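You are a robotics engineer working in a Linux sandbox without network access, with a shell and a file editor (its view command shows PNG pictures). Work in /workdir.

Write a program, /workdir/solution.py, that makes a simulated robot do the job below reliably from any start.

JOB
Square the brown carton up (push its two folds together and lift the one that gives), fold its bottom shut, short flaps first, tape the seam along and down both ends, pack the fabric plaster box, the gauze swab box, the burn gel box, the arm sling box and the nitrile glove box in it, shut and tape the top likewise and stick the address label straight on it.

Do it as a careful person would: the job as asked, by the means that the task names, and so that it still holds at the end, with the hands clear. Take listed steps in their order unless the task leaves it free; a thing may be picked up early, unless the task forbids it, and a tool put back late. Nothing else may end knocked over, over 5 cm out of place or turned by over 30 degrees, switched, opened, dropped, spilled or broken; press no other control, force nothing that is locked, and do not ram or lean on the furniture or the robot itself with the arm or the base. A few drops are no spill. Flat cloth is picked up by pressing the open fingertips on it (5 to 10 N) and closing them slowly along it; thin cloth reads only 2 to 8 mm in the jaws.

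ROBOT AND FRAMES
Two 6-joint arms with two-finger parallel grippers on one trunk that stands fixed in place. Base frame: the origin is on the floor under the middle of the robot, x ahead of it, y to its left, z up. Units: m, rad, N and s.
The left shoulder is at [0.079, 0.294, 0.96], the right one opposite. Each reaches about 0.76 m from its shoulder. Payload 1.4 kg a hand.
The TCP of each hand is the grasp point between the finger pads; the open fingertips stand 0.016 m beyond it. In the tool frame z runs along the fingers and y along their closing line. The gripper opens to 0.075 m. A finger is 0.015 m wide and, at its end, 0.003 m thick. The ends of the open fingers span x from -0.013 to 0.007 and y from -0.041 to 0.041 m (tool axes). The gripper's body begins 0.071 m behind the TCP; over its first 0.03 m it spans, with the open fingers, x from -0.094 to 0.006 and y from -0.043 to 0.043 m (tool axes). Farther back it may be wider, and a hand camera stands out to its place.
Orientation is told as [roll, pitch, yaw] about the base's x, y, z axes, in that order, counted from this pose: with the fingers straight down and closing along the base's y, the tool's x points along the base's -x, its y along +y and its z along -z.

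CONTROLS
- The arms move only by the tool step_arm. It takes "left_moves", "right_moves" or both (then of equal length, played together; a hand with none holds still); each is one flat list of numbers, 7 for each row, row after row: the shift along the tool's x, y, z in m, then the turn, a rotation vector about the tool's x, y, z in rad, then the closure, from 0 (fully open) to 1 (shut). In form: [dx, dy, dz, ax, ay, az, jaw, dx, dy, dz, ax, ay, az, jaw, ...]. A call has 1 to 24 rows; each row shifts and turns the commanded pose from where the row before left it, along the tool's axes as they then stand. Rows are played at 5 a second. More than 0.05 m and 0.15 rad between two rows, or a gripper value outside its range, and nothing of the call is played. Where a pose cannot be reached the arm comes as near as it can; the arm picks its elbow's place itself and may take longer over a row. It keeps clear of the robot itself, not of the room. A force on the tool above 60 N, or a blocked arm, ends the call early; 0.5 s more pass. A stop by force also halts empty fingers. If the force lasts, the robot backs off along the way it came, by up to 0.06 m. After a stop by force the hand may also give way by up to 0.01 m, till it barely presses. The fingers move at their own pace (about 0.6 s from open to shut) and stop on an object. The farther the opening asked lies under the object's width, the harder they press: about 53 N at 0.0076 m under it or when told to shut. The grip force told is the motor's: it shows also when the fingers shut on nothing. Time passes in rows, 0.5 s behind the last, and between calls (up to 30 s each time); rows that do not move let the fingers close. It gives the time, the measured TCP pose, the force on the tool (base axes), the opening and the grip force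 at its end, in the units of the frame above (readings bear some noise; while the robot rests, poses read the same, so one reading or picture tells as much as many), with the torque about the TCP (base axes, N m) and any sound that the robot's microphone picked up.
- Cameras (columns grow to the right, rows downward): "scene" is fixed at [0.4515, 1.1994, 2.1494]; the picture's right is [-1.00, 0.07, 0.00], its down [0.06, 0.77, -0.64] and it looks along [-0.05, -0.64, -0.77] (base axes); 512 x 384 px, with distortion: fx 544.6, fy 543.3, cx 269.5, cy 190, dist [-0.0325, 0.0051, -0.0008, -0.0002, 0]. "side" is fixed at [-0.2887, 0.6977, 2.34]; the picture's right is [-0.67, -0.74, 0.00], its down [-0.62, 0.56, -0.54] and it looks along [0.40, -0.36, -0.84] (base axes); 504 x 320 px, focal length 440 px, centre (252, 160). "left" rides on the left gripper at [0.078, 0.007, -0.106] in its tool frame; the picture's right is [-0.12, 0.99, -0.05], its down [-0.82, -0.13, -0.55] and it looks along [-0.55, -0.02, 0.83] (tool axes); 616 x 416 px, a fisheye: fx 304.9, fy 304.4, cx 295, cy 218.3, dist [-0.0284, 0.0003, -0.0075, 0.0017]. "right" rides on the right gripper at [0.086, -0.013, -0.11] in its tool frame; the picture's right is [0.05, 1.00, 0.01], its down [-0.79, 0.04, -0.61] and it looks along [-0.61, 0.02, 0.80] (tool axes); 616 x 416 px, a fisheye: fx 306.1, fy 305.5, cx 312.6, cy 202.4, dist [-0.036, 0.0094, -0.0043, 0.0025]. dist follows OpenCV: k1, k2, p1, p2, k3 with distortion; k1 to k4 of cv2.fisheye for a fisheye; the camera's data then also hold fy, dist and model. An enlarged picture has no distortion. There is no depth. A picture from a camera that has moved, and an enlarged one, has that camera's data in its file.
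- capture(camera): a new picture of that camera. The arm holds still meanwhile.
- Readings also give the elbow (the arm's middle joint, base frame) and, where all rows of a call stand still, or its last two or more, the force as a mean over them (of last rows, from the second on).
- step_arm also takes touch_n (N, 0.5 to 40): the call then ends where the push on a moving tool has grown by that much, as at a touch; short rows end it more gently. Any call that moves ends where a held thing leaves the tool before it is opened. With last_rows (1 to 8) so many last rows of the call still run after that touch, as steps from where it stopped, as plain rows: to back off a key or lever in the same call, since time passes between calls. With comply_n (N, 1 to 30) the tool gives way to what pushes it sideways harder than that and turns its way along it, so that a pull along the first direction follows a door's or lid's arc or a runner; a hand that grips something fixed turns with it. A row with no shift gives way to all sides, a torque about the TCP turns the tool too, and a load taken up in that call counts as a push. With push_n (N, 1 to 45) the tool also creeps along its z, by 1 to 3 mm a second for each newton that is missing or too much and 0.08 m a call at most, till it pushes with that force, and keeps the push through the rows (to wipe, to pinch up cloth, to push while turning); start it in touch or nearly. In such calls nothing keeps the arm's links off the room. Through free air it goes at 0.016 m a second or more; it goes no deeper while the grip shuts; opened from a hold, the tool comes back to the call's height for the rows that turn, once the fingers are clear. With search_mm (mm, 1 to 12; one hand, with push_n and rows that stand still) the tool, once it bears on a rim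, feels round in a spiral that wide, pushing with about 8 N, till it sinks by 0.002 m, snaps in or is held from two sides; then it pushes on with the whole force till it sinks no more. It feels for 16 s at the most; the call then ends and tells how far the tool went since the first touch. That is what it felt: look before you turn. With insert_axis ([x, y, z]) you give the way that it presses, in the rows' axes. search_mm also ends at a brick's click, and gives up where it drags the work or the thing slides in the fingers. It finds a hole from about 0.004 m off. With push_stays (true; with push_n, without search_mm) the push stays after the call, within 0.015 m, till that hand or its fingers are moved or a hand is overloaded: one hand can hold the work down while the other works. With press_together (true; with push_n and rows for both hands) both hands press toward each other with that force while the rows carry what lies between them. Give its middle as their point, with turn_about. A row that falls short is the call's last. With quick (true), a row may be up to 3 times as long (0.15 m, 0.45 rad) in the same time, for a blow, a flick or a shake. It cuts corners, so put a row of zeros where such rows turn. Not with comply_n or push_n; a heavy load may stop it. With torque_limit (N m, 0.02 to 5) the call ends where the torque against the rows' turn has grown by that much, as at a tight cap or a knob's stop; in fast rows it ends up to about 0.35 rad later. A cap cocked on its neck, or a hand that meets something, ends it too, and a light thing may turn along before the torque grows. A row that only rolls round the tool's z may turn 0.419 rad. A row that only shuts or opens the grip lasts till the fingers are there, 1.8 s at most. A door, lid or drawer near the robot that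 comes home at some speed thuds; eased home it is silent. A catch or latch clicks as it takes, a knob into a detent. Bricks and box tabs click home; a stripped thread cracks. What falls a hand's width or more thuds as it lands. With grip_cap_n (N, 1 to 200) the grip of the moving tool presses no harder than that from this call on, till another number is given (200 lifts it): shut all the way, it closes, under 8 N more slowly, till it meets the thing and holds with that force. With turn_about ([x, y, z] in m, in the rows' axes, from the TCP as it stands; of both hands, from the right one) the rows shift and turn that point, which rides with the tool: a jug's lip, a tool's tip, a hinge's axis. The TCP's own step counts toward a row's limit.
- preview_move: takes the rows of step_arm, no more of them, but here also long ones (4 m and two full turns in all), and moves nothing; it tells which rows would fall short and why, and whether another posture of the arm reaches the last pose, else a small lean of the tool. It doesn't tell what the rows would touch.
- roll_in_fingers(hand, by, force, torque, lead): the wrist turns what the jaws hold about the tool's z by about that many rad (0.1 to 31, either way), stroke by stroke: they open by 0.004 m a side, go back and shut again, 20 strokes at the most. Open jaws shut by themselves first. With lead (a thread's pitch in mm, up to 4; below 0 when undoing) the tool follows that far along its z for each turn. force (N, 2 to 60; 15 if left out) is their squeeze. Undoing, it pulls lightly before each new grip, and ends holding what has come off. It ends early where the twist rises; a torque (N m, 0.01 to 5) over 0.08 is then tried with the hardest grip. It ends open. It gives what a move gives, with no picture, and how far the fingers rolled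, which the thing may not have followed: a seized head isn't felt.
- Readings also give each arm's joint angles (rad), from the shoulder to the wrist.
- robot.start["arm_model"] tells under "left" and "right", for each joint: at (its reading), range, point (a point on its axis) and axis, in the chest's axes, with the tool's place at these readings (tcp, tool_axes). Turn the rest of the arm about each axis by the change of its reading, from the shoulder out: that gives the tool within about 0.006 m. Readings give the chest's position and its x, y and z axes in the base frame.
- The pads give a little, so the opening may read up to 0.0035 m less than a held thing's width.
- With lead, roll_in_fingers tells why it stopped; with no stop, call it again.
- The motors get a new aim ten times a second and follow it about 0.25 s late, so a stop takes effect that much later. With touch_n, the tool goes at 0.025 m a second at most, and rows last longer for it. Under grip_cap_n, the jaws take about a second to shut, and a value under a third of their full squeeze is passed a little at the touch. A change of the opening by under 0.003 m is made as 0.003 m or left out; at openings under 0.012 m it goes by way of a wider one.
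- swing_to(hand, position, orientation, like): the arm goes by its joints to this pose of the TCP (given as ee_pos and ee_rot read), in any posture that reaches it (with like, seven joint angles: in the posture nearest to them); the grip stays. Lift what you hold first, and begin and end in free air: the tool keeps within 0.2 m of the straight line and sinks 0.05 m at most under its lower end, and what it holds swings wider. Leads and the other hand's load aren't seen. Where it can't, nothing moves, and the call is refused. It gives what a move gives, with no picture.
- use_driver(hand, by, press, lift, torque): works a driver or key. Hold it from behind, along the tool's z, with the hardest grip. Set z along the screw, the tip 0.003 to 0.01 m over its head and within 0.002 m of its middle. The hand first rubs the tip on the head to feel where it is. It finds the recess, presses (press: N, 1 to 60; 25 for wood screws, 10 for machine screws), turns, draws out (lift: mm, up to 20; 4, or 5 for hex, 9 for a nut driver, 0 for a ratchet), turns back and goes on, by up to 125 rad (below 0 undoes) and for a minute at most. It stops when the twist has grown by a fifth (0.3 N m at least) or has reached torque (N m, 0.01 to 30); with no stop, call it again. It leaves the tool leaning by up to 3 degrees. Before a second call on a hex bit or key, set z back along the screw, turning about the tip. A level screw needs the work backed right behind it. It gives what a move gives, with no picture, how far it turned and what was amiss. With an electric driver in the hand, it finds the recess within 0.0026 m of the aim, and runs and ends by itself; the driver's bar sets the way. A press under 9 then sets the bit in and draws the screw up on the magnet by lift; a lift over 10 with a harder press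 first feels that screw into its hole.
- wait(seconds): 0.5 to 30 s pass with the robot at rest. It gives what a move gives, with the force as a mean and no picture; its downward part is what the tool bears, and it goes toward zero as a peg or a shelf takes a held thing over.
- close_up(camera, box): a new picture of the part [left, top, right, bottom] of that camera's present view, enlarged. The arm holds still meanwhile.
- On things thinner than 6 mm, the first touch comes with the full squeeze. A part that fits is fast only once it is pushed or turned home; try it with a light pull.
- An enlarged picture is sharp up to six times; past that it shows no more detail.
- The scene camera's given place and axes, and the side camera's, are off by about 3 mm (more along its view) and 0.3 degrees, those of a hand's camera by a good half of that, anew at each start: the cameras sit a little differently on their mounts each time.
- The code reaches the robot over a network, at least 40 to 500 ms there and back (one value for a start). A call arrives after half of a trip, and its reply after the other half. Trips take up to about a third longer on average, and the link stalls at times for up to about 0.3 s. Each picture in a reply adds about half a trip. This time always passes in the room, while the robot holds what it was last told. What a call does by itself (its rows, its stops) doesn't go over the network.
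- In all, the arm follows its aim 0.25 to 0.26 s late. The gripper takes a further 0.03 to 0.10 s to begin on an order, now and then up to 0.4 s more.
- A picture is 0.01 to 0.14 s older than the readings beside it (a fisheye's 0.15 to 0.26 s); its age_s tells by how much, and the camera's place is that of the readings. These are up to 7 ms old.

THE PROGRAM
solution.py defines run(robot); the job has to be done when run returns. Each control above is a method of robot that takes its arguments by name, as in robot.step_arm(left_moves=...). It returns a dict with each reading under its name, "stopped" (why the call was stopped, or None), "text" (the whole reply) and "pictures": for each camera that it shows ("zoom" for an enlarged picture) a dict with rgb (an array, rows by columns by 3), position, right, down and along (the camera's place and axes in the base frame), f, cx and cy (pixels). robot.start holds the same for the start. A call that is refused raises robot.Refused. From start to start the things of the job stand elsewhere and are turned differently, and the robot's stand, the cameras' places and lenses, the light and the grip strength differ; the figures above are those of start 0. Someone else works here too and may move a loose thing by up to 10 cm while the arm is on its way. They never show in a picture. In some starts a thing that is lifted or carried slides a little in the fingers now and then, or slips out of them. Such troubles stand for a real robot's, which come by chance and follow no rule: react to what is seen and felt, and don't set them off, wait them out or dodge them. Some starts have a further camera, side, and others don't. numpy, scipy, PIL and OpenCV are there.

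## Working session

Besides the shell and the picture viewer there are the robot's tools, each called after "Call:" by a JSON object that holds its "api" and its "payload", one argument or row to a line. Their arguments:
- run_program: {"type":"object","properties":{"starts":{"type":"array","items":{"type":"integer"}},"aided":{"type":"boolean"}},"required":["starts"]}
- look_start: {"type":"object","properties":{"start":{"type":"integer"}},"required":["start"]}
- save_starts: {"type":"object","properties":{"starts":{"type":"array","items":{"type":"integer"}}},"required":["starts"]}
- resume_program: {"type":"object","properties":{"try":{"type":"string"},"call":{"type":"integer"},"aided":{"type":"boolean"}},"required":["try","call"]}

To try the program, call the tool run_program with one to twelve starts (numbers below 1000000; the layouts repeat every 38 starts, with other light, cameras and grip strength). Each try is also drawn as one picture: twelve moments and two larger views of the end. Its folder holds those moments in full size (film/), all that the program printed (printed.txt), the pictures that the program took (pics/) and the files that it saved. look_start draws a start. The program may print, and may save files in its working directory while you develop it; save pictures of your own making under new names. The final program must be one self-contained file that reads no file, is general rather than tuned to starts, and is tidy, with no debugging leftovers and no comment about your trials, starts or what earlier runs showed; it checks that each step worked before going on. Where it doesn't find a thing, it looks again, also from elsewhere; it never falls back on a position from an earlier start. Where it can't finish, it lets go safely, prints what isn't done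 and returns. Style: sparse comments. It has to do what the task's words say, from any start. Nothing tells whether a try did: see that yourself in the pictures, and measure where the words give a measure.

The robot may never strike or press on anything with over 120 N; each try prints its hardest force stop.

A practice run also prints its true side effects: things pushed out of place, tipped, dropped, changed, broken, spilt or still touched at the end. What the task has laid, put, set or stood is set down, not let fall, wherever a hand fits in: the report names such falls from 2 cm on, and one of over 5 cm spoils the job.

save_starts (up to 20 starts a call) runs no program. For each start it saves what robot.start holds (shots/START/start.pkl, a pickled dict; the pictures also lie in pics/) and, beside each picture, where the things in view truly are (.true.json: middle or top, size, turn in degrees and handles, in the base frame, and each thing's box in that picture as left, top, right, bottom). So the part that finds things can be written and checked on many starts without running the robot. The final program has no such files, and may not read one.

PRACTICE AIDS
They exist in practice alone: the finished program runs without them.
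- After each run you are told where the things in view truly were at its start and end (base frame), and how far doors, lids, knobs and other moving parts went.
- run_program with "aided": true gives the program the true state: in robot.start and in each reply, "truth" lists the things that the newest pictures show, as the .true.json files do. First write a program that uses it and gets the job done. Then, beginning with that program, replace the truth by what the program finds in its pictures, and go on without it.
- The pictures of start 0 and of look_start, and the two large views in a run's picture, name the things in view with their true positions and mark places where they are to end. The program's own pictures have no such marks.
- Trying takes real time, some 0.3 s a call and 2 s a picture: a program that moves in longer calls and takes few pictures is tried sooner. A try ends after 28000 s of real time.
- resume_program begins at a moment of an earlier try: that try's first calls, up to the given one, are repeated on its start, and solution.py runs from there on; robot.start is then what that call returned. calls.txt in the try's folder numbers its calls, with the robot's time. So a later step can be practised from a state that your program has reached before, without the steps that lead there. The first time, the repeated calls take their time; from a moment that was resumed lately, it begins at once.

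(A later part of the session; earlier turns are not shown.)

```bash
cd /workdir && cat src/60_carton.py src/65_flaps.py
```

```text
# ---------------------------------------------------------------- turning the carton

CLASP = 6.0
LEVEL_AXES = np.array([turn(Z, bearing) @ turn(Y, np.pi / 2 + dip) @ turn(Z, roll) for bearing, dip, roll
                       in product(np.arange(-2.4, 2.41, 0.12), (0, 0.09, 0.18), np.arange(24) * np.pi / 12)])


class Mouth:
    """The upper end of a standing carton as the robot faces it: its walls' names, its middle and its axes."""

    def __init__(self, carton):
        self.end = TOP if carton.T[2, 2] > 0 else BOTTOM
        self.right, self.left = sorted(("left", "right"), key=lambda name: carton.wall(name)[0][:3, 1] @ (-0.5, 1, 0))
        self.along = unit(carton.T[:3, 0] * (1, 1, 0)) * (1 if self.left == "right" else -1)
        self.out = np.cross(self.along, Z)
        self.near, self.far = sorted(("front", "back"), key=lambda name: carton.wall(name)[0][:3, 1] @ self.out)
        self.middle = np.mean([carton.flap(name, self.end)[0][:3, 3] for name in (self.near, self.far)], axis=0) + CARD / 2 * Z
        self.carton = carton

    def place(self, along=0.0, out=0.0, up=0.0):
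        return self.middle + along * self.along + out * self.out + up * Z

    def ground(self):
        """A level frame on the table under the carton, with x away from the robot."""
        return pose((*self.middle[:2], lowest(self.carton)), aim(Z, self.out))

    def moved_to(self, ground):
        return replace(self.carton, T=ground @ inv(self.ground()) @ self.carton.T)

    def fold(self, name):
        return self.carton.folds.get((name, self.end), 0.0)

    def folded(self, short, *long):
        """The carton with its short flaps and, if given, its near and its far flap at these angles."""
        return self.carton.folded(self.end, left=short, right=short, **dict(zip((self.near, self.far), long)))

    def flaps(self, *names):
        return [(name, self.end) for name in names or WALLS]

    def doubt(self, place, folds):
        return doubt(place, 0.02, *(folds, 0.02)[::-self.end])


def standing(carton, ground, end):
    """The carton stood on a level frame with that end up; what is now its upper wall faces the robot."""
    return resting(carton, ground @ pose(axes=aim(end * Z, end * Y * (-1 if carton.T[2, 1] < -0.5 else 1))), ground[2, 3])


def carton_balls(carton):
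    """Balls along the carton's outermost edges."""
    return np.vstack([placed(T, string((-length / 2, 0, z), (length / 2, 0, z), 0.004, 6))
                      for T, length in (carton.flap(*flap) for flap in FLAPS) for z in (0, FLAP)])


def choose_ground(bench, balls, room, liking, check, what):
    """Find a level frame that has room for the balls and passes a check. Returns what the check gives for it."""
    grounds = bench.places(rad(np.arange(-20, 66, 5)), 0.016)
    rim = np.c_[turn(Z, np.arange(12) * np.pi / 6) @ X * (HALF_WIDTH, HALF, 0), np.zeros(12)]
    margin = bench.margin(placed(grounds, rim)).min(axis=1).clip(None, 0.06)
    usable = (margin > 0.012) & (np.abs(grounds[:, 1, 3]) < 0.35) & (grounds[:, 0, 3] < 0.58)
    grounds = grounds[usable]
    clear = clearance(placed(grounds, balls), room[1:] + TRUNK, 0.06)
    cost = 6 * (1 - margin[usable] / 0.06) ** 2 + 8 * (1 - clear / 0.06) ** 2 + 100 * (clear < 0.012)
    grounds, cost = grounds[cost < 100], cost[cost < 100]
    cost += liking(grounds)
    for _ in range(min(np.sum(cost < 100), 60)):
        k = cost.argmin()
        try:
            return check(grounds[k])
        except NoRoom:
            cost += 3 * np.exp(-(effort(grounds, grounds[k]) / 0.04) ** 2)
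            cost[k] = np.inf
    raise NoRoom("there is no room to " + what)


def effort(grounds, start):
    """How far a carton's ends have to go between level frames."""
    return norm((grounds - start)[..., :3, 3]) + 0.15 * norm((grounds - start)[..., :3, 0])


def clasp_way(hand, stages, spot, room):
    """Aims that press shut fingertips on an end wall from stage to stage. They hold only while the hand is about level."""
    name, stations, pushes = max(("left", "right"), key=lambda wall: stages[0].wall(wall)[0][1, 1] * hand.side), [], []
    for stage in stages:
        wall = stage.panels()[name]
        pushes.append(-wall.T[:3, 1])
        axes = LEVEL_AXES[LEVEL_AXES[:, :, 2] @ pushes[-1] > 0.4]
        corners = np.where(axes.mT @ pushes[-1] > 0, (0.007, 0.003, 0.016), (-0.008, -0.003, 0.016))
        T = touching(at(wall.T, (stage.T[:3, :3] @ spot) @ wall.T[:3, :3] * (1, 0, 1) + CARD / 2 * Y), axes, corners)
        T = T[(hand.joints(T)[1] > 0.05) & (hand.joints(shifted(T, -0.015 * pushes[-1]))[1] > 0.03)]
        T = T[clearance(placed(T, tool_balls(0)), [wall]) > -0.0005]
        stations.append((T, room + TRUNK + stage.blocks(*WALLS)))
    way = feasible(*best_way(hand, stations, 0), "clasp the carton")
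    return [Aim(T, 0, CLASP * push) for T, push in zip(way, pushes)]


def clasp_ways(rig, stages, spot, room):
    swept = clearance(np.array([carton_balls(stage) for stage in stages[1:]]), room[1:] + TRUNK)
    feasible(None, 100 * (swept.min() < 0.008), "move the carton")
    return {hand: clasp_way(hand, stages, spot, room) for hand in rig.hands}, stages[-1]


def clasp(rig, bench, ways, end):
    """Move the carton between both hands; it can swing about the line between them."""
    start = bench.carton
    for hand, way in ways.items():
        reach(rig, hand, shifted(way[0].T, -0.015 * unit(way[0].push)), bench.room(), 0, way=Z - way[0].push)
    bench.confirm(start)
    rig.move({hand: [way[0].T, way[0]] for hand, way in ways.items()}, 0.04)
    rig.move({hand: way[1:] for hand, way in ways.items()}, 0.045, 0.3, rest=2)
    rig.move({hand: [way[-1].T, shifted(way[-1].T, -0.015 * unit(way[-1].push))] for hand, way in ways.items()}, 0.04)
    bench.note(end)
    for hand, way in ways.items():
        withdraw(rig, hand, bench.room(), way=Z - way[-1].push)
    stand_clear(rig, bench)
    bench.find(end, start, spread=doubt(0.01))


def tip_over(rig, bench, goal):
    """Lift the standing carton by its near side, so that it rolls on to its far wall, where it can be stood on the goal."""
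    mouth, room = Mouth(bench.carton), bench.room(Carton)
    carton, start = mouth.carton, mouth.ground()
    spot = -0.055 * mouth.out @ carton.T[:3, :3]
    rolled = [inv(start) @ resting(carton, turned(carton.T, at(carton.T, spot), mouth.along, angle), bench.table).T
              for angle in rad([0, 15, 32, 46, 70, 80, 90])]
    rolled = [shifted(T, vec(0.009 * k, 0, lift)) for k, (T, lift) in enumerate(zip(rolled, (0, 0, 0.005, 0.025, 0.04, 0.015, 0)))]

    def check(ground):
        stages = [replace(carton, T=between(start, ground, share) @ T) for share, T in zip((0, 0.05, 0.15, 0.4, 0.75, 1, 1), rolled)]
        rolling_way(rig, stages[-1], standing(stages[-1], goal, -mouth.end), room)
        return clasp_ways(rig, stages, spot, room)

    balls = carton_balls(replace(carton, T=rolled[-1]))
    clasp(rig, bench, *choose_ground(bench, balls, room, lambda grounds: 30 * effort(grounds, goal), check, "turn the carton over"))


def rolling_way(rig, lying, upright, room):
    """A hand and poses that stand a lying carton up: pinch the upper flap, lift, and roll half a turn about the slanting fingers."""
    end, name = Mouth(upright).end, max(WALLS, key=lambda wall: lying.wall(wall)[0][2, 1])
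    best = (None, np.inf)
    for hand, slant, flip in product(rig.hands[::-1], np.arange(-0.6, 0.61, 0.15), (0, np.pi)):
        hold = pose((0, 0, FLAP - 0.028), turn(Y, slant) @ DOWN @ turn(Z, flip))
        held = placed(inv(lying.flap(name, end, -0.2)[0] @ hold), carton_balls(lying.folded(end, **{name: -0.2})))
        bends = np.arange(0.25, 1.0, 0.1)
        first, last = (carton.flap(name, end, -bends)[0] @ hold for carton in (lying, upright))
        open_ones = pose(at(lying.flap(name, end)[0], hold[:3, 3]), first[:, :3, :3])
        taking = unease(hand, first, room + TRUNK, 0.014) + unease(hand, open_ones, room + TRUNK, 0.06) + 4 * bends ** 2
        leaving = (unease(hand, last, room + TRUNK, 0.05) + 4 * bends ** 2)[:5]
        before, ends = open_ones[taking.argmin()], (first[taking.argmin()], last[leaving.argmin()])
        total = 3 * slant ** 2 + taking.min() + leaving.min()
        if total > min(best[1], 100):
            continue
        axes = hand.tool(np.linspace(*hand.joints(np.array(ends))[0], 13))[:, :3, :3]
        places = np.linspace(ends[0][:3, 3], ends[1][:3, 3], 13)
        for back, clear in product((0, 0.04, 0.08), (0.04, 0.08, 0.11)):
            way = pose(places - back * unit(ends[0][:3, 2] * (1, 1, 0)), axes)
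            way[:, 2, 3] += np.maximum(lowest(lying) + clear - placed(way, held)[..., 2].min(axis=1), 0)
            free = clearance(placed(way, held), room + TRUNK, 0.04).min()
            cost = total + unease(hand, way, room + TRUNK, 0).max() + 10 * (back + clear) + 10 * (1 - free / 0.04) ** 2
            best = min(best, ((hand, [before, ends[0], *way, ends[1]]), cost + 100 * (free < 0.01)), key=lambda plan: plan[1])
    return feasible(*best, "stand the carton up")


def stand_up(rig, bench, ground, end):
    lying = bench.carton
    upright = standing(lying, ground, end)
    hand, (before, *way) = rolling_way(rig, lying, upright, bench.room(Carton))
    hover(rig, hand, before, bench.room(), 0.06)
    bench.confirm(lying)
    reach(rig, hand, before, bench.room(), 0.06)
    rig.go(hand, Aim(between(before, way[0], 0.5), 0.03), Aim(way[0], 0.014), speed=0.03)
    pinch_card(rig, hand, 30)
    rig.go(hand, *way[1:], speed=0.1, spin=0.5)
    bench.note(upright)
    rig.go(hand, Aim(way[-1], None, -1.5 * Z), speed=0.04)
    rig.go(hand, way[-1])
    rig.grip(hand, 0.05)
    withdraw(rig, hand, bench.room())
    stand_clear(rig, bench)
    bench.find(upright, lying, spread=Mouth(upright).doubt(0.014, 0.1))


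def pinch_card(rig, hand, force=200):
    if not 0.3 * CARD < rig.grip(hand, 0, force) < 2.5 * CARD:
        raise Failed("a flap was not gripped")


def slide(rig, bench, liking, avoided=()):
    """Slide the standing carton to a place that is liked, between both hands."""
    mouth, room = Mouth(bench.carton), bench.room(Carton)
    start, spot = mouth.ground(), 0.028 * Z

    def check(ground):
        return clasp_ways(rig, [mouth.moved_to(T) for T in between(start, ground, np.linspace(0, 1, 5))], spot, room)

    balls = carton_balls(mouth.moved_to(pose()))
    clasp(rig, bench, *choose_ground(bench, balls, [*room, *avoided], liking, check, "move the carton"))


def stand(rig, bench, ground, end):
    """Get the carton to stand near a level frame, with that end up."""
    for _ in range(5):
        axis = bench.carton.T[:3, 2] * end
        if abs(axis[2]) < 0.7:
            stand_up(rig, bench, ground, end if axis[0] < 0 else -end)
        elif axis[2] < 0:
            tip_over(rig, bench, ground)
        elif passes(check_flaps, rig, Mouth(bench.carton), bench.room(Carton)):
            return
        else:
            slide(rig, bench, lambda grounds: 200 * effort(grounds, ground))
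    raise Failed("the carton does not stand as it should")


# ---------------------------------------------------------------- flaps

SHANK, HEEL_DIP = vec(-0.008, 0, -0.004), rad(48)
FAR_FOLDS, NEAR_FOLDS = rad(vec(0, 15, 30, 45, 55, 63, 70)), rad(np.arange(0, 91, 10))


def dipped(direction, dip):
    return direction * np.cos(dip) - Z * np.sin(dip)


def on_flap(flap, axes, out):
    """Poses of shut fingers that bear on a flap's outer face or, reaching over it, on its edge."""
    T = touching(at(flap, (0, 0, out)), axes)
    balls = placed(inv(flap) @ T, tool_balls(0)[np.r_[:24, len(FINGER):len(FINGER) + 24]])
    beyond = np.maximum(balls[..., 2] - FLAP, 0)
    sunk = np.where(beyond < balls[..., 3], np.sqrt(np.abs(balls[..., 3] ** 2 - beyond ** 2)) - balls[..., 1], 0).max(axis=1)
    return shifted(T, (sunk[:, None] + CARD / 2) * flap[:3, 1])[sunk < 0.035]


def short_flap_way(hand, mouth, room):
    """Aims that fold a short flap far past flat, since it springs back."""
    name, folds = mouth.left if hand.side > 0 else mouth.right, rad(np.arange(-15, 136, 15))
    folds[0] += min(mouth.fold(name), 0)
    fence = Block(pose(mouth.place(-0.1 * hand.side, 0, 0.25), aim(Z, mouth.along)), (0.2, 0.6, 0.42))
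    flaps = mouth.carton.flap(name, mouth.end, folds)[0]
    stations = []
    for flap, fold in zip(flaps, folds):
        axes, out = facing(-flap[:3, 1], 1.1 + max(1.2 - fold, 0)), np.interp(fold, (1.3, 2.1), (0.064, 0.044))
        axes = axes[hand.joints(touching(at(flap, out * Z), axes))[1] > 0]
        stations.append((on_flap(flap, axes, out), [*room, *TRUNK, fence, *mouth.folded(fold).blocks(*mouth.flaps(), slack=0.006)]))
    way = feasible(*best_way(hand, stations, 0, room=0.012), "fold the short flaps")
    return [Aim(T, 0, -3.5 * (fold > 0) * flap[:3, 1]) for T, flap, fold in zip(way, flaps, folds)]


def fold_short_flaps(rig, bench):
    """Both at once, so that the carton stays put."""
    mouth, room = Mouth(bench.carton), bench.room(Carton)
    ways = {hand: short_flap_way(hand, mouth, room) for hand in rig.hands}
    for hand, way in ways.items():
        reach(rig, hand, way[0].T, bench.room(), 0)
    bench.confirm(mouth.carton)
    rig.lead({hand: way[1:] for hand, way in ways.items()}, 3)
    rig.call("wait", seconds=10)
    rig.move({hand: [goal.T for goal in way[:3:-1]] for hand, way in ways.items()}, 0.06)
    bench.note(mouth.folded(1.3))
    for hand in rig.hands:
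        withdraw(rig, hand, bench.room())
    stand_clear(rig, bench)
    mouth = Mouth(bench.find(mouth.folded(1.35), mouth.folded(0.7), spread=mouth.doubt(0.01, 0.14)))
    if min(mouth.fold("left"), mouth.fold("right")) < 0.9:
        raise Failed("a short flap does not stay folded")


def edge_way(hand, mouth, folds, obstacles):
    """Aims that bear the near flap down with the fingers lying across its edge."""
    stations = []
    for fold in folds:
        carton = mouth.folded(FLAT, fold, 0.8)
        edge = at(carton.flap(mouth.near, mouth.end)[0], FLAP * Z)
        T = touching(edge + 0.05 * Z, facing(dipped(mouth.out, max(fold - 0.7, 0)), 0.36), SHANK)
        for _ in range(8):
            T = shifted(T, -clearance(placed(T, tool_balls(0)), [carton.panels()[mouth.near, mouth.end]])[:, None] * Z)
        stations.append((T, obstacles + TRUNK + carton.blocks(*mouth.flaps(mouth.near), slack=0.01)))
    way = feasible(*best_way(hand, stations, 0, room=0.01), "fold the near flap")
    leans = np.maximum(0.38 - folds / 3, 0)
    forces = np.minimum(0.35, folds - folds[0]) / (FLAP * np.sin(folds + leans))
    return [Aim(T, 0, force * dipped(mouth.out, FLAT - lean), SHANK) for T, lean, force in zip(way, leans, forces)]


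def over_short_flaps(mouth, up):
    """The right hand's pose with its tips over one short flap and its heel over the other."""
    return touching(mouth.place(0.06, -0.024, up), aim(dipped(mouth.along, HEEL_DIP), Z), (-0.006, 0, 0.016))


def far_flap_way(rig, mouth, room):
    """Poses of the left hand as it folds the far flap in a pinch, beside the right hand."""
    left, right = rig.hands
    feasible(None, unease(right, np.array([over_short_flaps(mouth, up) for up in (0, 0.05)]), room + TRUNK, 0).max(), "hold the short flaps")
    flaps = mouth.carton.flap(mouth.far, mouth.end, FAR_FOLDS)[0]
    holds = inv(flaps[0]) @ pinches(at(flaps[0], 0.058 * Z) + 0.095 * mouth.along, mouth.out, 0.06)
    costs = np.array([unease(left, flap @ holds, [*room, *TRUNK, right.obstacle(over_short_flaps(mouth, 0.07 * (fold > 0.8)), 0),
                                                  *mouth.folded(1.8, 0, fold).blocks(*mouth.flaps(mouth.far))], CARD)
                      for flap, fold in zip(flaps, FAR_FOLDS)])
    k = np.argmin(costs[:5].sum(axis=0) + np.minimum(costs[5:], 8).sum(axis=0))
    return feasible(flaps @ holds[k], costs[:5, k].max(), "take hold of the far flap")[costs[:, k] < 100]


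def check_flaps(rig, mouth, room):
    """Raises NoRoom unless the flaps can be folded where the carton stands. Returns the left hand's hold on the far flap."""
    mouth = Mouth(mouth.folded(0, 0, 0))
    hold = far_flap_way(rig, mouth, room)[3]
    edge_way(rig.right, mouth, NEAR_FOLDS[::3], room + [rig.left.obstacle(hold, CARD)])
    for hand in rig.hands:
        short_flap_way(hand, mouth, room)
    return hold


def fold_long_flaps(rig, bench, ground):
    """The right hand keeps the short flaps down till the far flap has passed over them. Then the carton is drawn to a level frame."""
    left, right = rig.hands
    mouth, room = Mouth(bench.carton), bench.room(Carton)
    way = far_flap_way(rig, mouth, room)
    hover(rig, left, way[0], bench.room(), 0.05)
    bench.confirm(mouth.carton)
    reach(rig, left, way[0], bench.room(), 0.05)
    pinch_card(rig, left)
    reach(rig, right, over_short_flaps(mouth, 0.035), bench.room(), 0, way=Z)
    rig.go(right, Aim(over_short_flaps(mouth, -0.011), 0, -1.5 * Z), speed=0.04)
    rig.go(left, *[Aim(T, 0, -3 * Z) for T in way[1:4]], speed=0.05, spin=0.3)
    begun = bench.note(mouth.folded(FLAT, mouth.fold(mouth.near), 0.8))
    withdraw(rig, right, bench.room(), way=Z)

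    mouth = Mouth(bench.note(bench.glance(begun, spread=mouth.doubt(0.005, 0.08)) or begun))
    aims = edge_way(right, mouth, NEAR_FOLDS, room + [left.obstacle()])
    reach(rig, right, shifted(aims[0].T, 0.012 * Z), bench.room(), way=Z)
    rig.go(left, *[Aim(T, 0, -5 * Z) for T in way[4:]], speed=0.05, spin=0.3, rest=18)
    rig.go(left, Aim(way[3], 0, -3 * Z), speed=0.05)
    rig.lead({right: aims + aims[-1:],
              left: [Aim(way[3], 0, -3 * Z - goal.push * (0.6, 0.6, 0)) for goal in aims + aims[-1:]]}, 3)
    rig.go(left, way[3])
    rig.call("wait", seconds=4)
    rig.go(right, *[goal.T for goal in aims[:3:-1]], shifted(aims[4].T, 0.03 * Z), speed=0.05)
    folded = bench.note(mouth.folded(FLAT, 0.85, 0.8))
    make_way(rig, right, bench.room())

    mouth = Mouth(bench.glance(folded, spread=mouth.doubt(0.006, 0.1)) or folded)
    drag = between(mouth.ground(), ground, np.linspace(0.2, 1, 5)) @ inv(mouth.ground()) @ left.T
    rig.go(left, *drag[left.joints(drag)[1] > 0.02], speed=0.06, spin=0.3)
    rig.settle(left, 0.003)
    rig.grip(left, 0.025)
    mouth = Mouth(mouth.moved_to(ground))
    bench.note(mouth.folded(1.45, 0.85, 0.58 * FAR_FOLDS[len(way) - 1]))
    withdraw(rig, left, bench.room())
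    stand_clear(rig, bench)
    mouth = Mouth(bench.find(bench.carton, spread=mouth.doubt(0.009, 0.14)))
    if min(mouth.fold(mouth.near), mouth.fold(mouth.far)) < 0.35:
        raise Failed("a long flap does not stay folded")
```

```bash
cd /workdir && cat src/70_tape.py src/75_pack.py src/80_label.py
```

```text
# ---------------------------------------------------------------- taping

TAB = 0.05
ASIDE = vec(1.2, 0.6, 1.2, 1.1, 0, 0)
FIRST_SLANT, LAST_SLANT, CUT_SLANT = rad(-6), rad(54), rad(30)


def gun_at(mouth, along, up, slant):
    """The gun's pose for a place of its roller."""
    return pose(mouth.place(along, 0, up), aim(-mouth.out, dipped(-mouth.along, FLAT - slant))) @ pose(-ROLLER)


def on_face(face, place, lift=0.0):
    """The roller's place and the gun's slant on one of the three faces, so far along the tape from the middle of the top."""
    lift += ROLLER_RADIUS
    along, up = ((-HALF - lift, place + HALF), (place, lift), (HALF + lift, HALF - place))[face]
    return along, up, np.interp(place, (-0.07, 0.09), (FIRST_SLANT, LAST_SLANT))


def gun_stations(mouth):
    """Poses of the gun along its run: three while the left hand holds the flaps, then one, then three while it braces the carton."""
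    return np.array([gun_at(mouth, *station) for station in (
        on_face(0, -HALF - TAB, 0.04), on_face(1, 0.012 - HALF), on_face(1, -0.04), on_face(1, HALF - 0.011),
        on_face(2, HALF - 0.016, 0.005), on_face(2, HALF + TAB), (HALF + 0.016, -TAB, CUT_SLANT))])


def with_gun(rig, stations, hold):
    return [Cluster(np.vstack([rig.right.obstacle(T @ hold, GUN.size[1]).balls, placed(T, GUN.balls())])) for T in stations]


def taping_costs(rig, mouth, room):
    costs = grasp_costs(rig, GUN, gun_stations(mouth), room + [rig.left.obstacle(rig.left.tool(ASIDE))], GUN.size[1]).max(axis=0)
    holds = GUN.holds()[0]
    costs[0] = costs[:, (holds[:, 0, 0] < 0.9) | (holds[:, 0, 2] < -0.2)] = 1e4
    return costs


def flap_holding_axes(mouth):
    return aim(dipped(-mouth.along, 1.05), mouth.along)


def bracing_pose(rig, mouth, hold, room):
    """Where the left hand can press the carton on the table, out of the way of the gun."""
    spots, axes = np.array(list(product((0, 0.03, 0.06), (0.02, 0.04, 0.06)))), facing(-Z, 1.2)
    T = np.vstack([touching(mouth.place(*spot, 0.002), axes) for spot in spots])[::3]
    obstacles = room + TRUNK + with_gun(rig, gun_stations(mouth)[3:], hold) + mouth.carton.blocks(*mouth.flaps())
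    cost = unease(rig.left, T, obstacles, 0, 0.025) + np.repeat(12 * norm(spots), len(axes))[::3] + T[:, 2, 2]
    return feasible(T[cost.argmin()], cost.min(), "hold the carton"), cost.min()


def check_taping(rig, mouth, room):
    costs = taping_costs(rig, mouth, room)[1]
    hold = feasible(GUN.holds()[0][costs.argmin()], costs.min(), "tape the carton")
    holding = touching(mouth.place(0.04), flap_holding_axes(mouth))
    feasible(None, unease(rig.left, holding[None], room + with_gun(rig, gun_stations(mouth)[:3], hold), 0.05)[0], "hold the flaps")
    feasible(None, 30 * bracing_pose(rig, mouth, hold, room)[1], "hold the carton with ease")


class Strip:
    """A run of the tape gun over a carton's seam: up the right end, along the top and down the left end."""

    def __init__(self, rig, mouth):
        self.rig, self.hand, self.mouth = rig, rig.right, mouth
        self.roller = at(inv(self.hand.hold), ROLLER)
        self.normals = (-mouth.along, Z, mouth.along)
        self.off, self.extra = np.zeros(3), np.zeros(3)

    def aim(self, along, up, slant, push=0.0):
        return Aim(shifted(gun_at(self.mouth, along, up, slant), self.off) @ self.hand.hold, 0, self.extra + push, self.roller)

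    def on(self, face, place, force=0.0, lift=0.0):
        return self.aim(*on_face(face, place, lift), -force * self.normals[face])

    def hover(self, *aims):
        self.extra = np.zeros(3)
        self.rig.go(self.hand, *[replace(goal, push=self.extra) for goal in (self.hand.goal, *aims)], speed=0.04, spin=0.3)
        self.rig.settle(self.hand, 0.002, self.roller)

    def press(self, face, place, force):
        """Roll to a place; tells whether tape came off the roll."""
        normal = self.normals[face]
        self.rig.go(self.hand, self.on(face, place, force), speed=0.03, spin=0.3)
        lacking = self.hand.lacking()
        self.extra = self.extra + 0.5 * (lacking - normal * (lacking @ normal))
        self.extra *= 2.5 / max(norm(self.extra), 2.5)
        self.off = self.off - 0.7 * normal * (self.hand.miss @ normal)
        return self.rig.hears("rip")

    def roll(self, face, start, end, force):
        """Lay tape along a face; where it stops coming off the roll, go back and press harder."""
        place, laid, tries = start, start - 0.005, 0
        while tries < 4:
            if self.press(face, place, force + 1.2 * tries):
                laid = place
            if place - laid > (0.016 if place == end else 0.028):
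                tries += 1
                place = max(laid, start - 0.003 * tries)
            elif place == end:
                return True
            else:
                place = min(end, place + (0.006 if end - place < 0.04 else 0.009))
        return False

    def cut(self):
        """Tip the gun on to its blade with a light touch, so that the roller lays no more, and press till the tape parts."""
        steps = [(slant, 1.5) for slant in np.linspace(LAST_SLANT, CUT_SLANT, 4)] + [(CUT_SLANT - 0.03 * k, 3 + 1.5 * k) for k in range(6)]
        for slant, force in steps:
            self.rig.go(self.hand, self.aim(HALF + ROLLER_RADIUS, -TAB, slant, -force * self.mouth.along), speed=0.03, spin=0.3)
            parted = self.rig.hears("snap")
            if parted:
                break
        self.hover(self.aim(HALF + 0.03, -0.045, slant), self.aim(HALF + 0.035, -0.03, rad(45)))
        return parted


def hold_long_flaps(rig, bench):
    """Bring both long flaps down between the left hand's fingertips, and keep them there."""
    mouth, left = Mouth(bench.carton), rig.left
    aims = []
    for share in (*np.linspace(0, 1, 7), 1):
        near, far = (at(mouth.carton.flap(*flap, share * FLAT + (1 - share) * mouth.carton.folds[flap])[0], (0, CARD / 2, 0.053))
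                     for flap in mouth.flaps(mouth.near, mouth.far))
        axes = turn(mouth.along, np.arcsin(unit(near - far)[2])) @ flap_holding_axes(mouth)
        aims.append(Aim(touching((near + far) / 2 + 0.04 * mouth.along, axes), min(OPEN_WIDTH, norm(far - near)), -(1.5 + 14.5 * share) * Z))
    reach(rig, left, shifted(aims[0].T, 0.026 * Z), bench.room(), OPEN_WIDTH, way=Z)
    bench.confirm(mouth.carton)
    rig.lead({left: aims}, 4, True)
    shut = mouth.folded(FLAT, FLAT, FLAT)
    return Mouth(bench.note(bench.glance(shut, spread=mouth.doubt(0.005, 0.02)) or shut))


def brace(rig, bench):
    T, _ = bracing_pose(rig, Mouth(bench.carton), rig.right.hold, bench.room(Carton))
    reach(rig, rig.left, shifted(T, 0.008 * Z), bench.room(), 0, way=Z)
    rig.lead({rig.left: [Aim(T, 0, -force * Z) for force in (6, 12, 18)]}, 4, True)


def let_go_of_top(rig, bench, way):
    rig.go(rig.left, rig.left.goal.T)
    withdraw(rig, rig.left, bench.room() + [rig.right.obstacle()], way=way)
    return passes(travel, rig, rig.left, rig.left.tool(ASIDE), bench.room())


def tape_seam(rig, bench):
    costs = taping_costs(rig, Mouth(bench.carton), bench.room(Carton, GUN))
    fetch(rig, bench, GUN, feasible(costs, costs.min(), "tape the carton"))
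    travel(rig, rig.right, gun_stations(Mouth(bench.carton))[0] @ rig.right.hold, bench.room())
    rig.settle(rig.right, 0.002)
    bench.see_held(rig.right)
    mouth = hold_long_flaps(rig, bench)
    strip = Strip(rig, mouth)
    strip.hover(strip.on(0, -HALF - TAB, lift=0.004))
    laid = [strip.roll(0, -HALF - TAB, -HALF - 0.008, 5)]
    strip.hover(strip.aim(-HALF - 0.014, 0.008, FIRST_SLANT), strip.aim(-HALF - 0.006, 0.017, FIRST_SLANT),
                strip.on(1, 0.012 - HALF, lift=0.004))
    laid.append(strip.roll(1, 0.012 - HALF, -0.04, 6))
    feasible(None, 100 * (not let_go_of_top(rig, bench, Z + mouth.along)), "take the left hand off the seam")
    laid.append(strip.roll(1, -0.04, HALF - 0.011, 7))
    brace(rig, bench)
    strip.hover(strip.on(1, HALF - 0.011, lift=0.004), strip.aim(HALF + 0.008, 0.016, LAST_SLANT),
                strip.aim(HALF + 0.017, 0.006, LAST_SLANT), strip.on(2, HALF + 0.01, lift=0.004))
    laid += [strip.roll(2, HALF + 0.01, HALF + TAB, 5), strip.cut()]
    let_go_of_top(rig, bench, Z + mouth.out)
    withdraw(rig, rig.right, bench.room(), way=Z + 0.3 * mouth.along)
    lay(rig, bench, rig.right, bench.gun.T)
    if not all(laid):
        raise Failed("the tape did not take all along the seam")


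# ---------------------------------------------------------------- packing

FLOOR = -0.0965
QUARTERS, ON_TOP = list(product((-1, 1), repeat=2)), (0, 0)


def packing_costs(rig, box, mouth, slot, packed):
    """A box's places and their costs: in a quarter of the carton's floor, or across the middle on top of the packed boxes."""
    along, out = slot
    up = FLOOR + box.size[2] / 2 + (0 if along else max(other.size[2] for other in packed))
    place = mouth.place(along * (box.size[0] / 2 + 0.009), out * 0.032, up)
    if along:
        places = np.array([pose(place + (0.024 * lean + lift) * Z, turn(Z, yaw) @ turn(mouth.along, -out * lean) @ aim(Z, mouth.along))
                           for (lean, lift), yaw in product(((0.15, 0), (0.3, 0), (0.2, 0.006), (0.2, 0.011)), (0, -0.15, 0.15))])
    else:
        places = np.array([pose(place + off * mouth.out, aim(Z, mouth.out)) for off in (0, -0.022, 0.022)])
    floor = Block(pose(mouth.place(up=FLOOR - 0.01)), vec(0.3, 0.3, 0.02))
    walls = eased([block for key, block in mouth.carton.panels().items() if key[1] != BOTTOM], 0.004)
    costs = grasp_costs(rig, box, places, [floor, *walls, *eased([other.shape()[0] for other in packed], 0.015)], box.size[1] + 0.006)
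    return places, costs + 200 * (places[:, 2, 3, None, None] - place[2])


def pack_one(rig, bench):
    """Pack the box that goes in most easily; the widest ones come last."""
    mouth, plans = Mouth(bench.find(bench.carton)), []
    for box in bench.boxes:
        first = grasp_costs(rig, box, box.T, bench.room(box))
        for slot in [slot for slot in QUARTERS if slot not in bench.packed] or [ON_TOP]:
            places, costs = packing_costs(rig, box, mouth, slot, bench.packed.values())
            plans.append((np.min(np.minimum(first, HANDY) + costs) + 20 * (first.min() > 100) + 100 * box.size[1], box, slot, places, costs))
    _, box, slot, places, costs = min(plans, key=lambda plan: plan[0])
    bring(rig, bench, box, places, costs)
    bench.packed[slot] = bench.things.pop(box.name)


# ---------------------------------------------------------------- the label

LABEL_PITCH = 0.35


def label_over(place, hold, up, back=0.0):
    """The tool's pose that holds the label over its place, far end down."""
    return shifted(turned(place @ hold, at(place, hold[:3, 3]), place[:3, 1], LABEL_PITCH), up * Z - back * place[:3, 0])


def pressing_pose(hand, bench, spots, obstacles=()):
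    """One pose for shut fingertips that suits all the spots on the carton's top."""
    mouth, axes = Mouth(bench.carton), facing(-Z, 0.9)
    around = [*bench.room(Carton), *TRUNK, *mouth.carton.blocks(*mouth.flaps()), *obstacles]
    cost = sum(unease(hand, touching(spot, axes), around, 0) for spot in spots) + 3 * axes[:, 2, 2]
    return feasible(axes[cost.argmin()], cost.min(), "press the label on")


def plan_label(rig, bench):
    """The hand, its hold, how far it bends the label's free end up, and the label's place: lengthwise in the middle of a long flap."""
    mouth, feeder = Mouth(bench.carton), bench.things[FEEDER.name]
    places = [pose(mouth.place(0, out), aim(Z, way * mouth.along)) for out, way in product((-0.039, 0.039), (-1, 1))]
    over = np.array([label_over(place, pose(-0.045 * X), 0.012) @ pose(0.045 * X) for place in places])
    pitches = vec(0.1, 0.25, 0.4, 0.55)
    bends = turned(pose(), -0.016 * X, Y, pitches)
    taking = sum(grasp_costs(rig, LABEL, feeder.T @ pose(off) @ bends, bench.room(FEEDER) + eased(feeder.blocks()[1:], 0.008))
                 for off in (0 * X, -0.035 * X, vec(-0.05, 0, 0.04))) / 3
    taking = np.where(taking > 33, 1e4, taking + 6 * pitches[:, None, None] ** 2)
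    costs = grasp_costs(rig, LABEL, over, bench.room(), 0.008) + taking.min(axis=0)
    k, hand, hold = feasible(least(costs), costs.min(), "take the label")
    return rig.hands[hand], LABEL.holds()[0][hold], bends[taking[:, hand, hold].argmin()], places[k]


def take_label(rig, bench, hand, hold, bend):
    feeder = bench.things[FEEDER.name]
    make_way(rig, rig.other(hand), bench.room())
    travel(rig, hand, feeder.T @ pose((-0.035, 0, 0.06)) @ bend @ hold, bench.room(), LABEL.opening)
    T = bench.confirm(feeder).T
    rig.go(hand, T @ pose(-0.035 * X) @ bend @ hold, T @ bend @ hold, speed=0.05)
    rig.settle(hand, 0.001)
    rig.grip(hand, 0)
    hand.carry(replace(LABEL, T=T), inv(T @ bend) @ hand.T)
    rig.go(hand, *T @ pose([(-0.015, 0, 0.012), (-0.05, 0, 0.04), (-0.055, 0, 0.08)]) @ bend @ hold, speed=0.025)


def stick_label(rig, bench):
    bench.find(bench.carton)
    hand, hold, bend, place = plan_label(rig, bench)
    other, own = rig.other(hand), inv(bench.carton.T) @ place
    take_label(rig, bench, hand, hold, bend)
    travel(rig, hand, label_over(place, hand.hold, 0.08, -0.017), bench.room())
    place, hold = bench.find(bench.carton).T @ own, hand.hold
    rig.go(hand, label_over(place, hold, 0.06, -0.017), speed=0.04)
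    rig.settle(hand)
    rig.go(hand, *[label_over(place, hold, *step) for step in ((0.05, -0.017), (0.03, -0.006), (0.012, -0.001))], speed=0.02)
    hand.carry()
    spot = at(place, 0.02 * X)
    T = touching(spot, pressing_pose(other, bench, [spot], [hand.obstacle()]))
    reach(rig, other, shifted(T, 0.015 * Z), bench.room(), 0, way=Z)
    rig.go(other, Aim(T, 0, -6 * Z), speed=0.03, rest=2)
    rig.grip(hand, 0.008)
    rig.go(hand, label_over(place, hold, 0.012, 0.015), label_over(place, hold, 0.015, 0.04), speed=0.02)
    withdraw(rig, hand, bench.room(), way=Z - place[:3, 0])
    rig.go(other, T, shifted(T, 0.015 * Z), speed=0.04)
    withdraw(rig, other, bench.room() + [hand.obstacle()], way=Z + place[:3, 0])
    bench.label = own


def press_label(rig, bench):
    """Dab the label down all over; wiping would drag the carton along."""
    place = bench.carton.T @ bench.label
    spots = at(place, [(x, y, 0) for x, y in ((0, 0), (-0.032, 0), (-0.036, 0.02), (-0.036, -0.02), (0.036, -0.02), (0.036, 0.02))])
    hand = min(rig.hands, key=lambda hand: norm(hand.base - place[:3, 3]))
    stand_clear(rig, bench)
    poses = touching(spots, pressing_pose(hand, bench, spots[2:]))
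    reach(rig, hand, shifted(poses[0], 0.015 * Z), bench.room(), 0, way=Z)
    for T in poses:
        rig.go(hand, shifted(T, 0.012 * Z), T, *[Aim(T, 0, -9 * Z)] * 3, T, shifted(T, 0.012 * Z), speed=0.04)
    withdraw(rig, hand, bench.room(), way=Z)
    stand_clear(rig, bench)
    place = bench.find(bench.carton).T @ bench.label
    label = bench.glance(replace(LABEL, T=shifted(place, 0.0015 * Z)))
    if not label or apart(label.T, place)[1] > rad(6):
        raise Failed("the label is not seen to lie straight on the carton")
```

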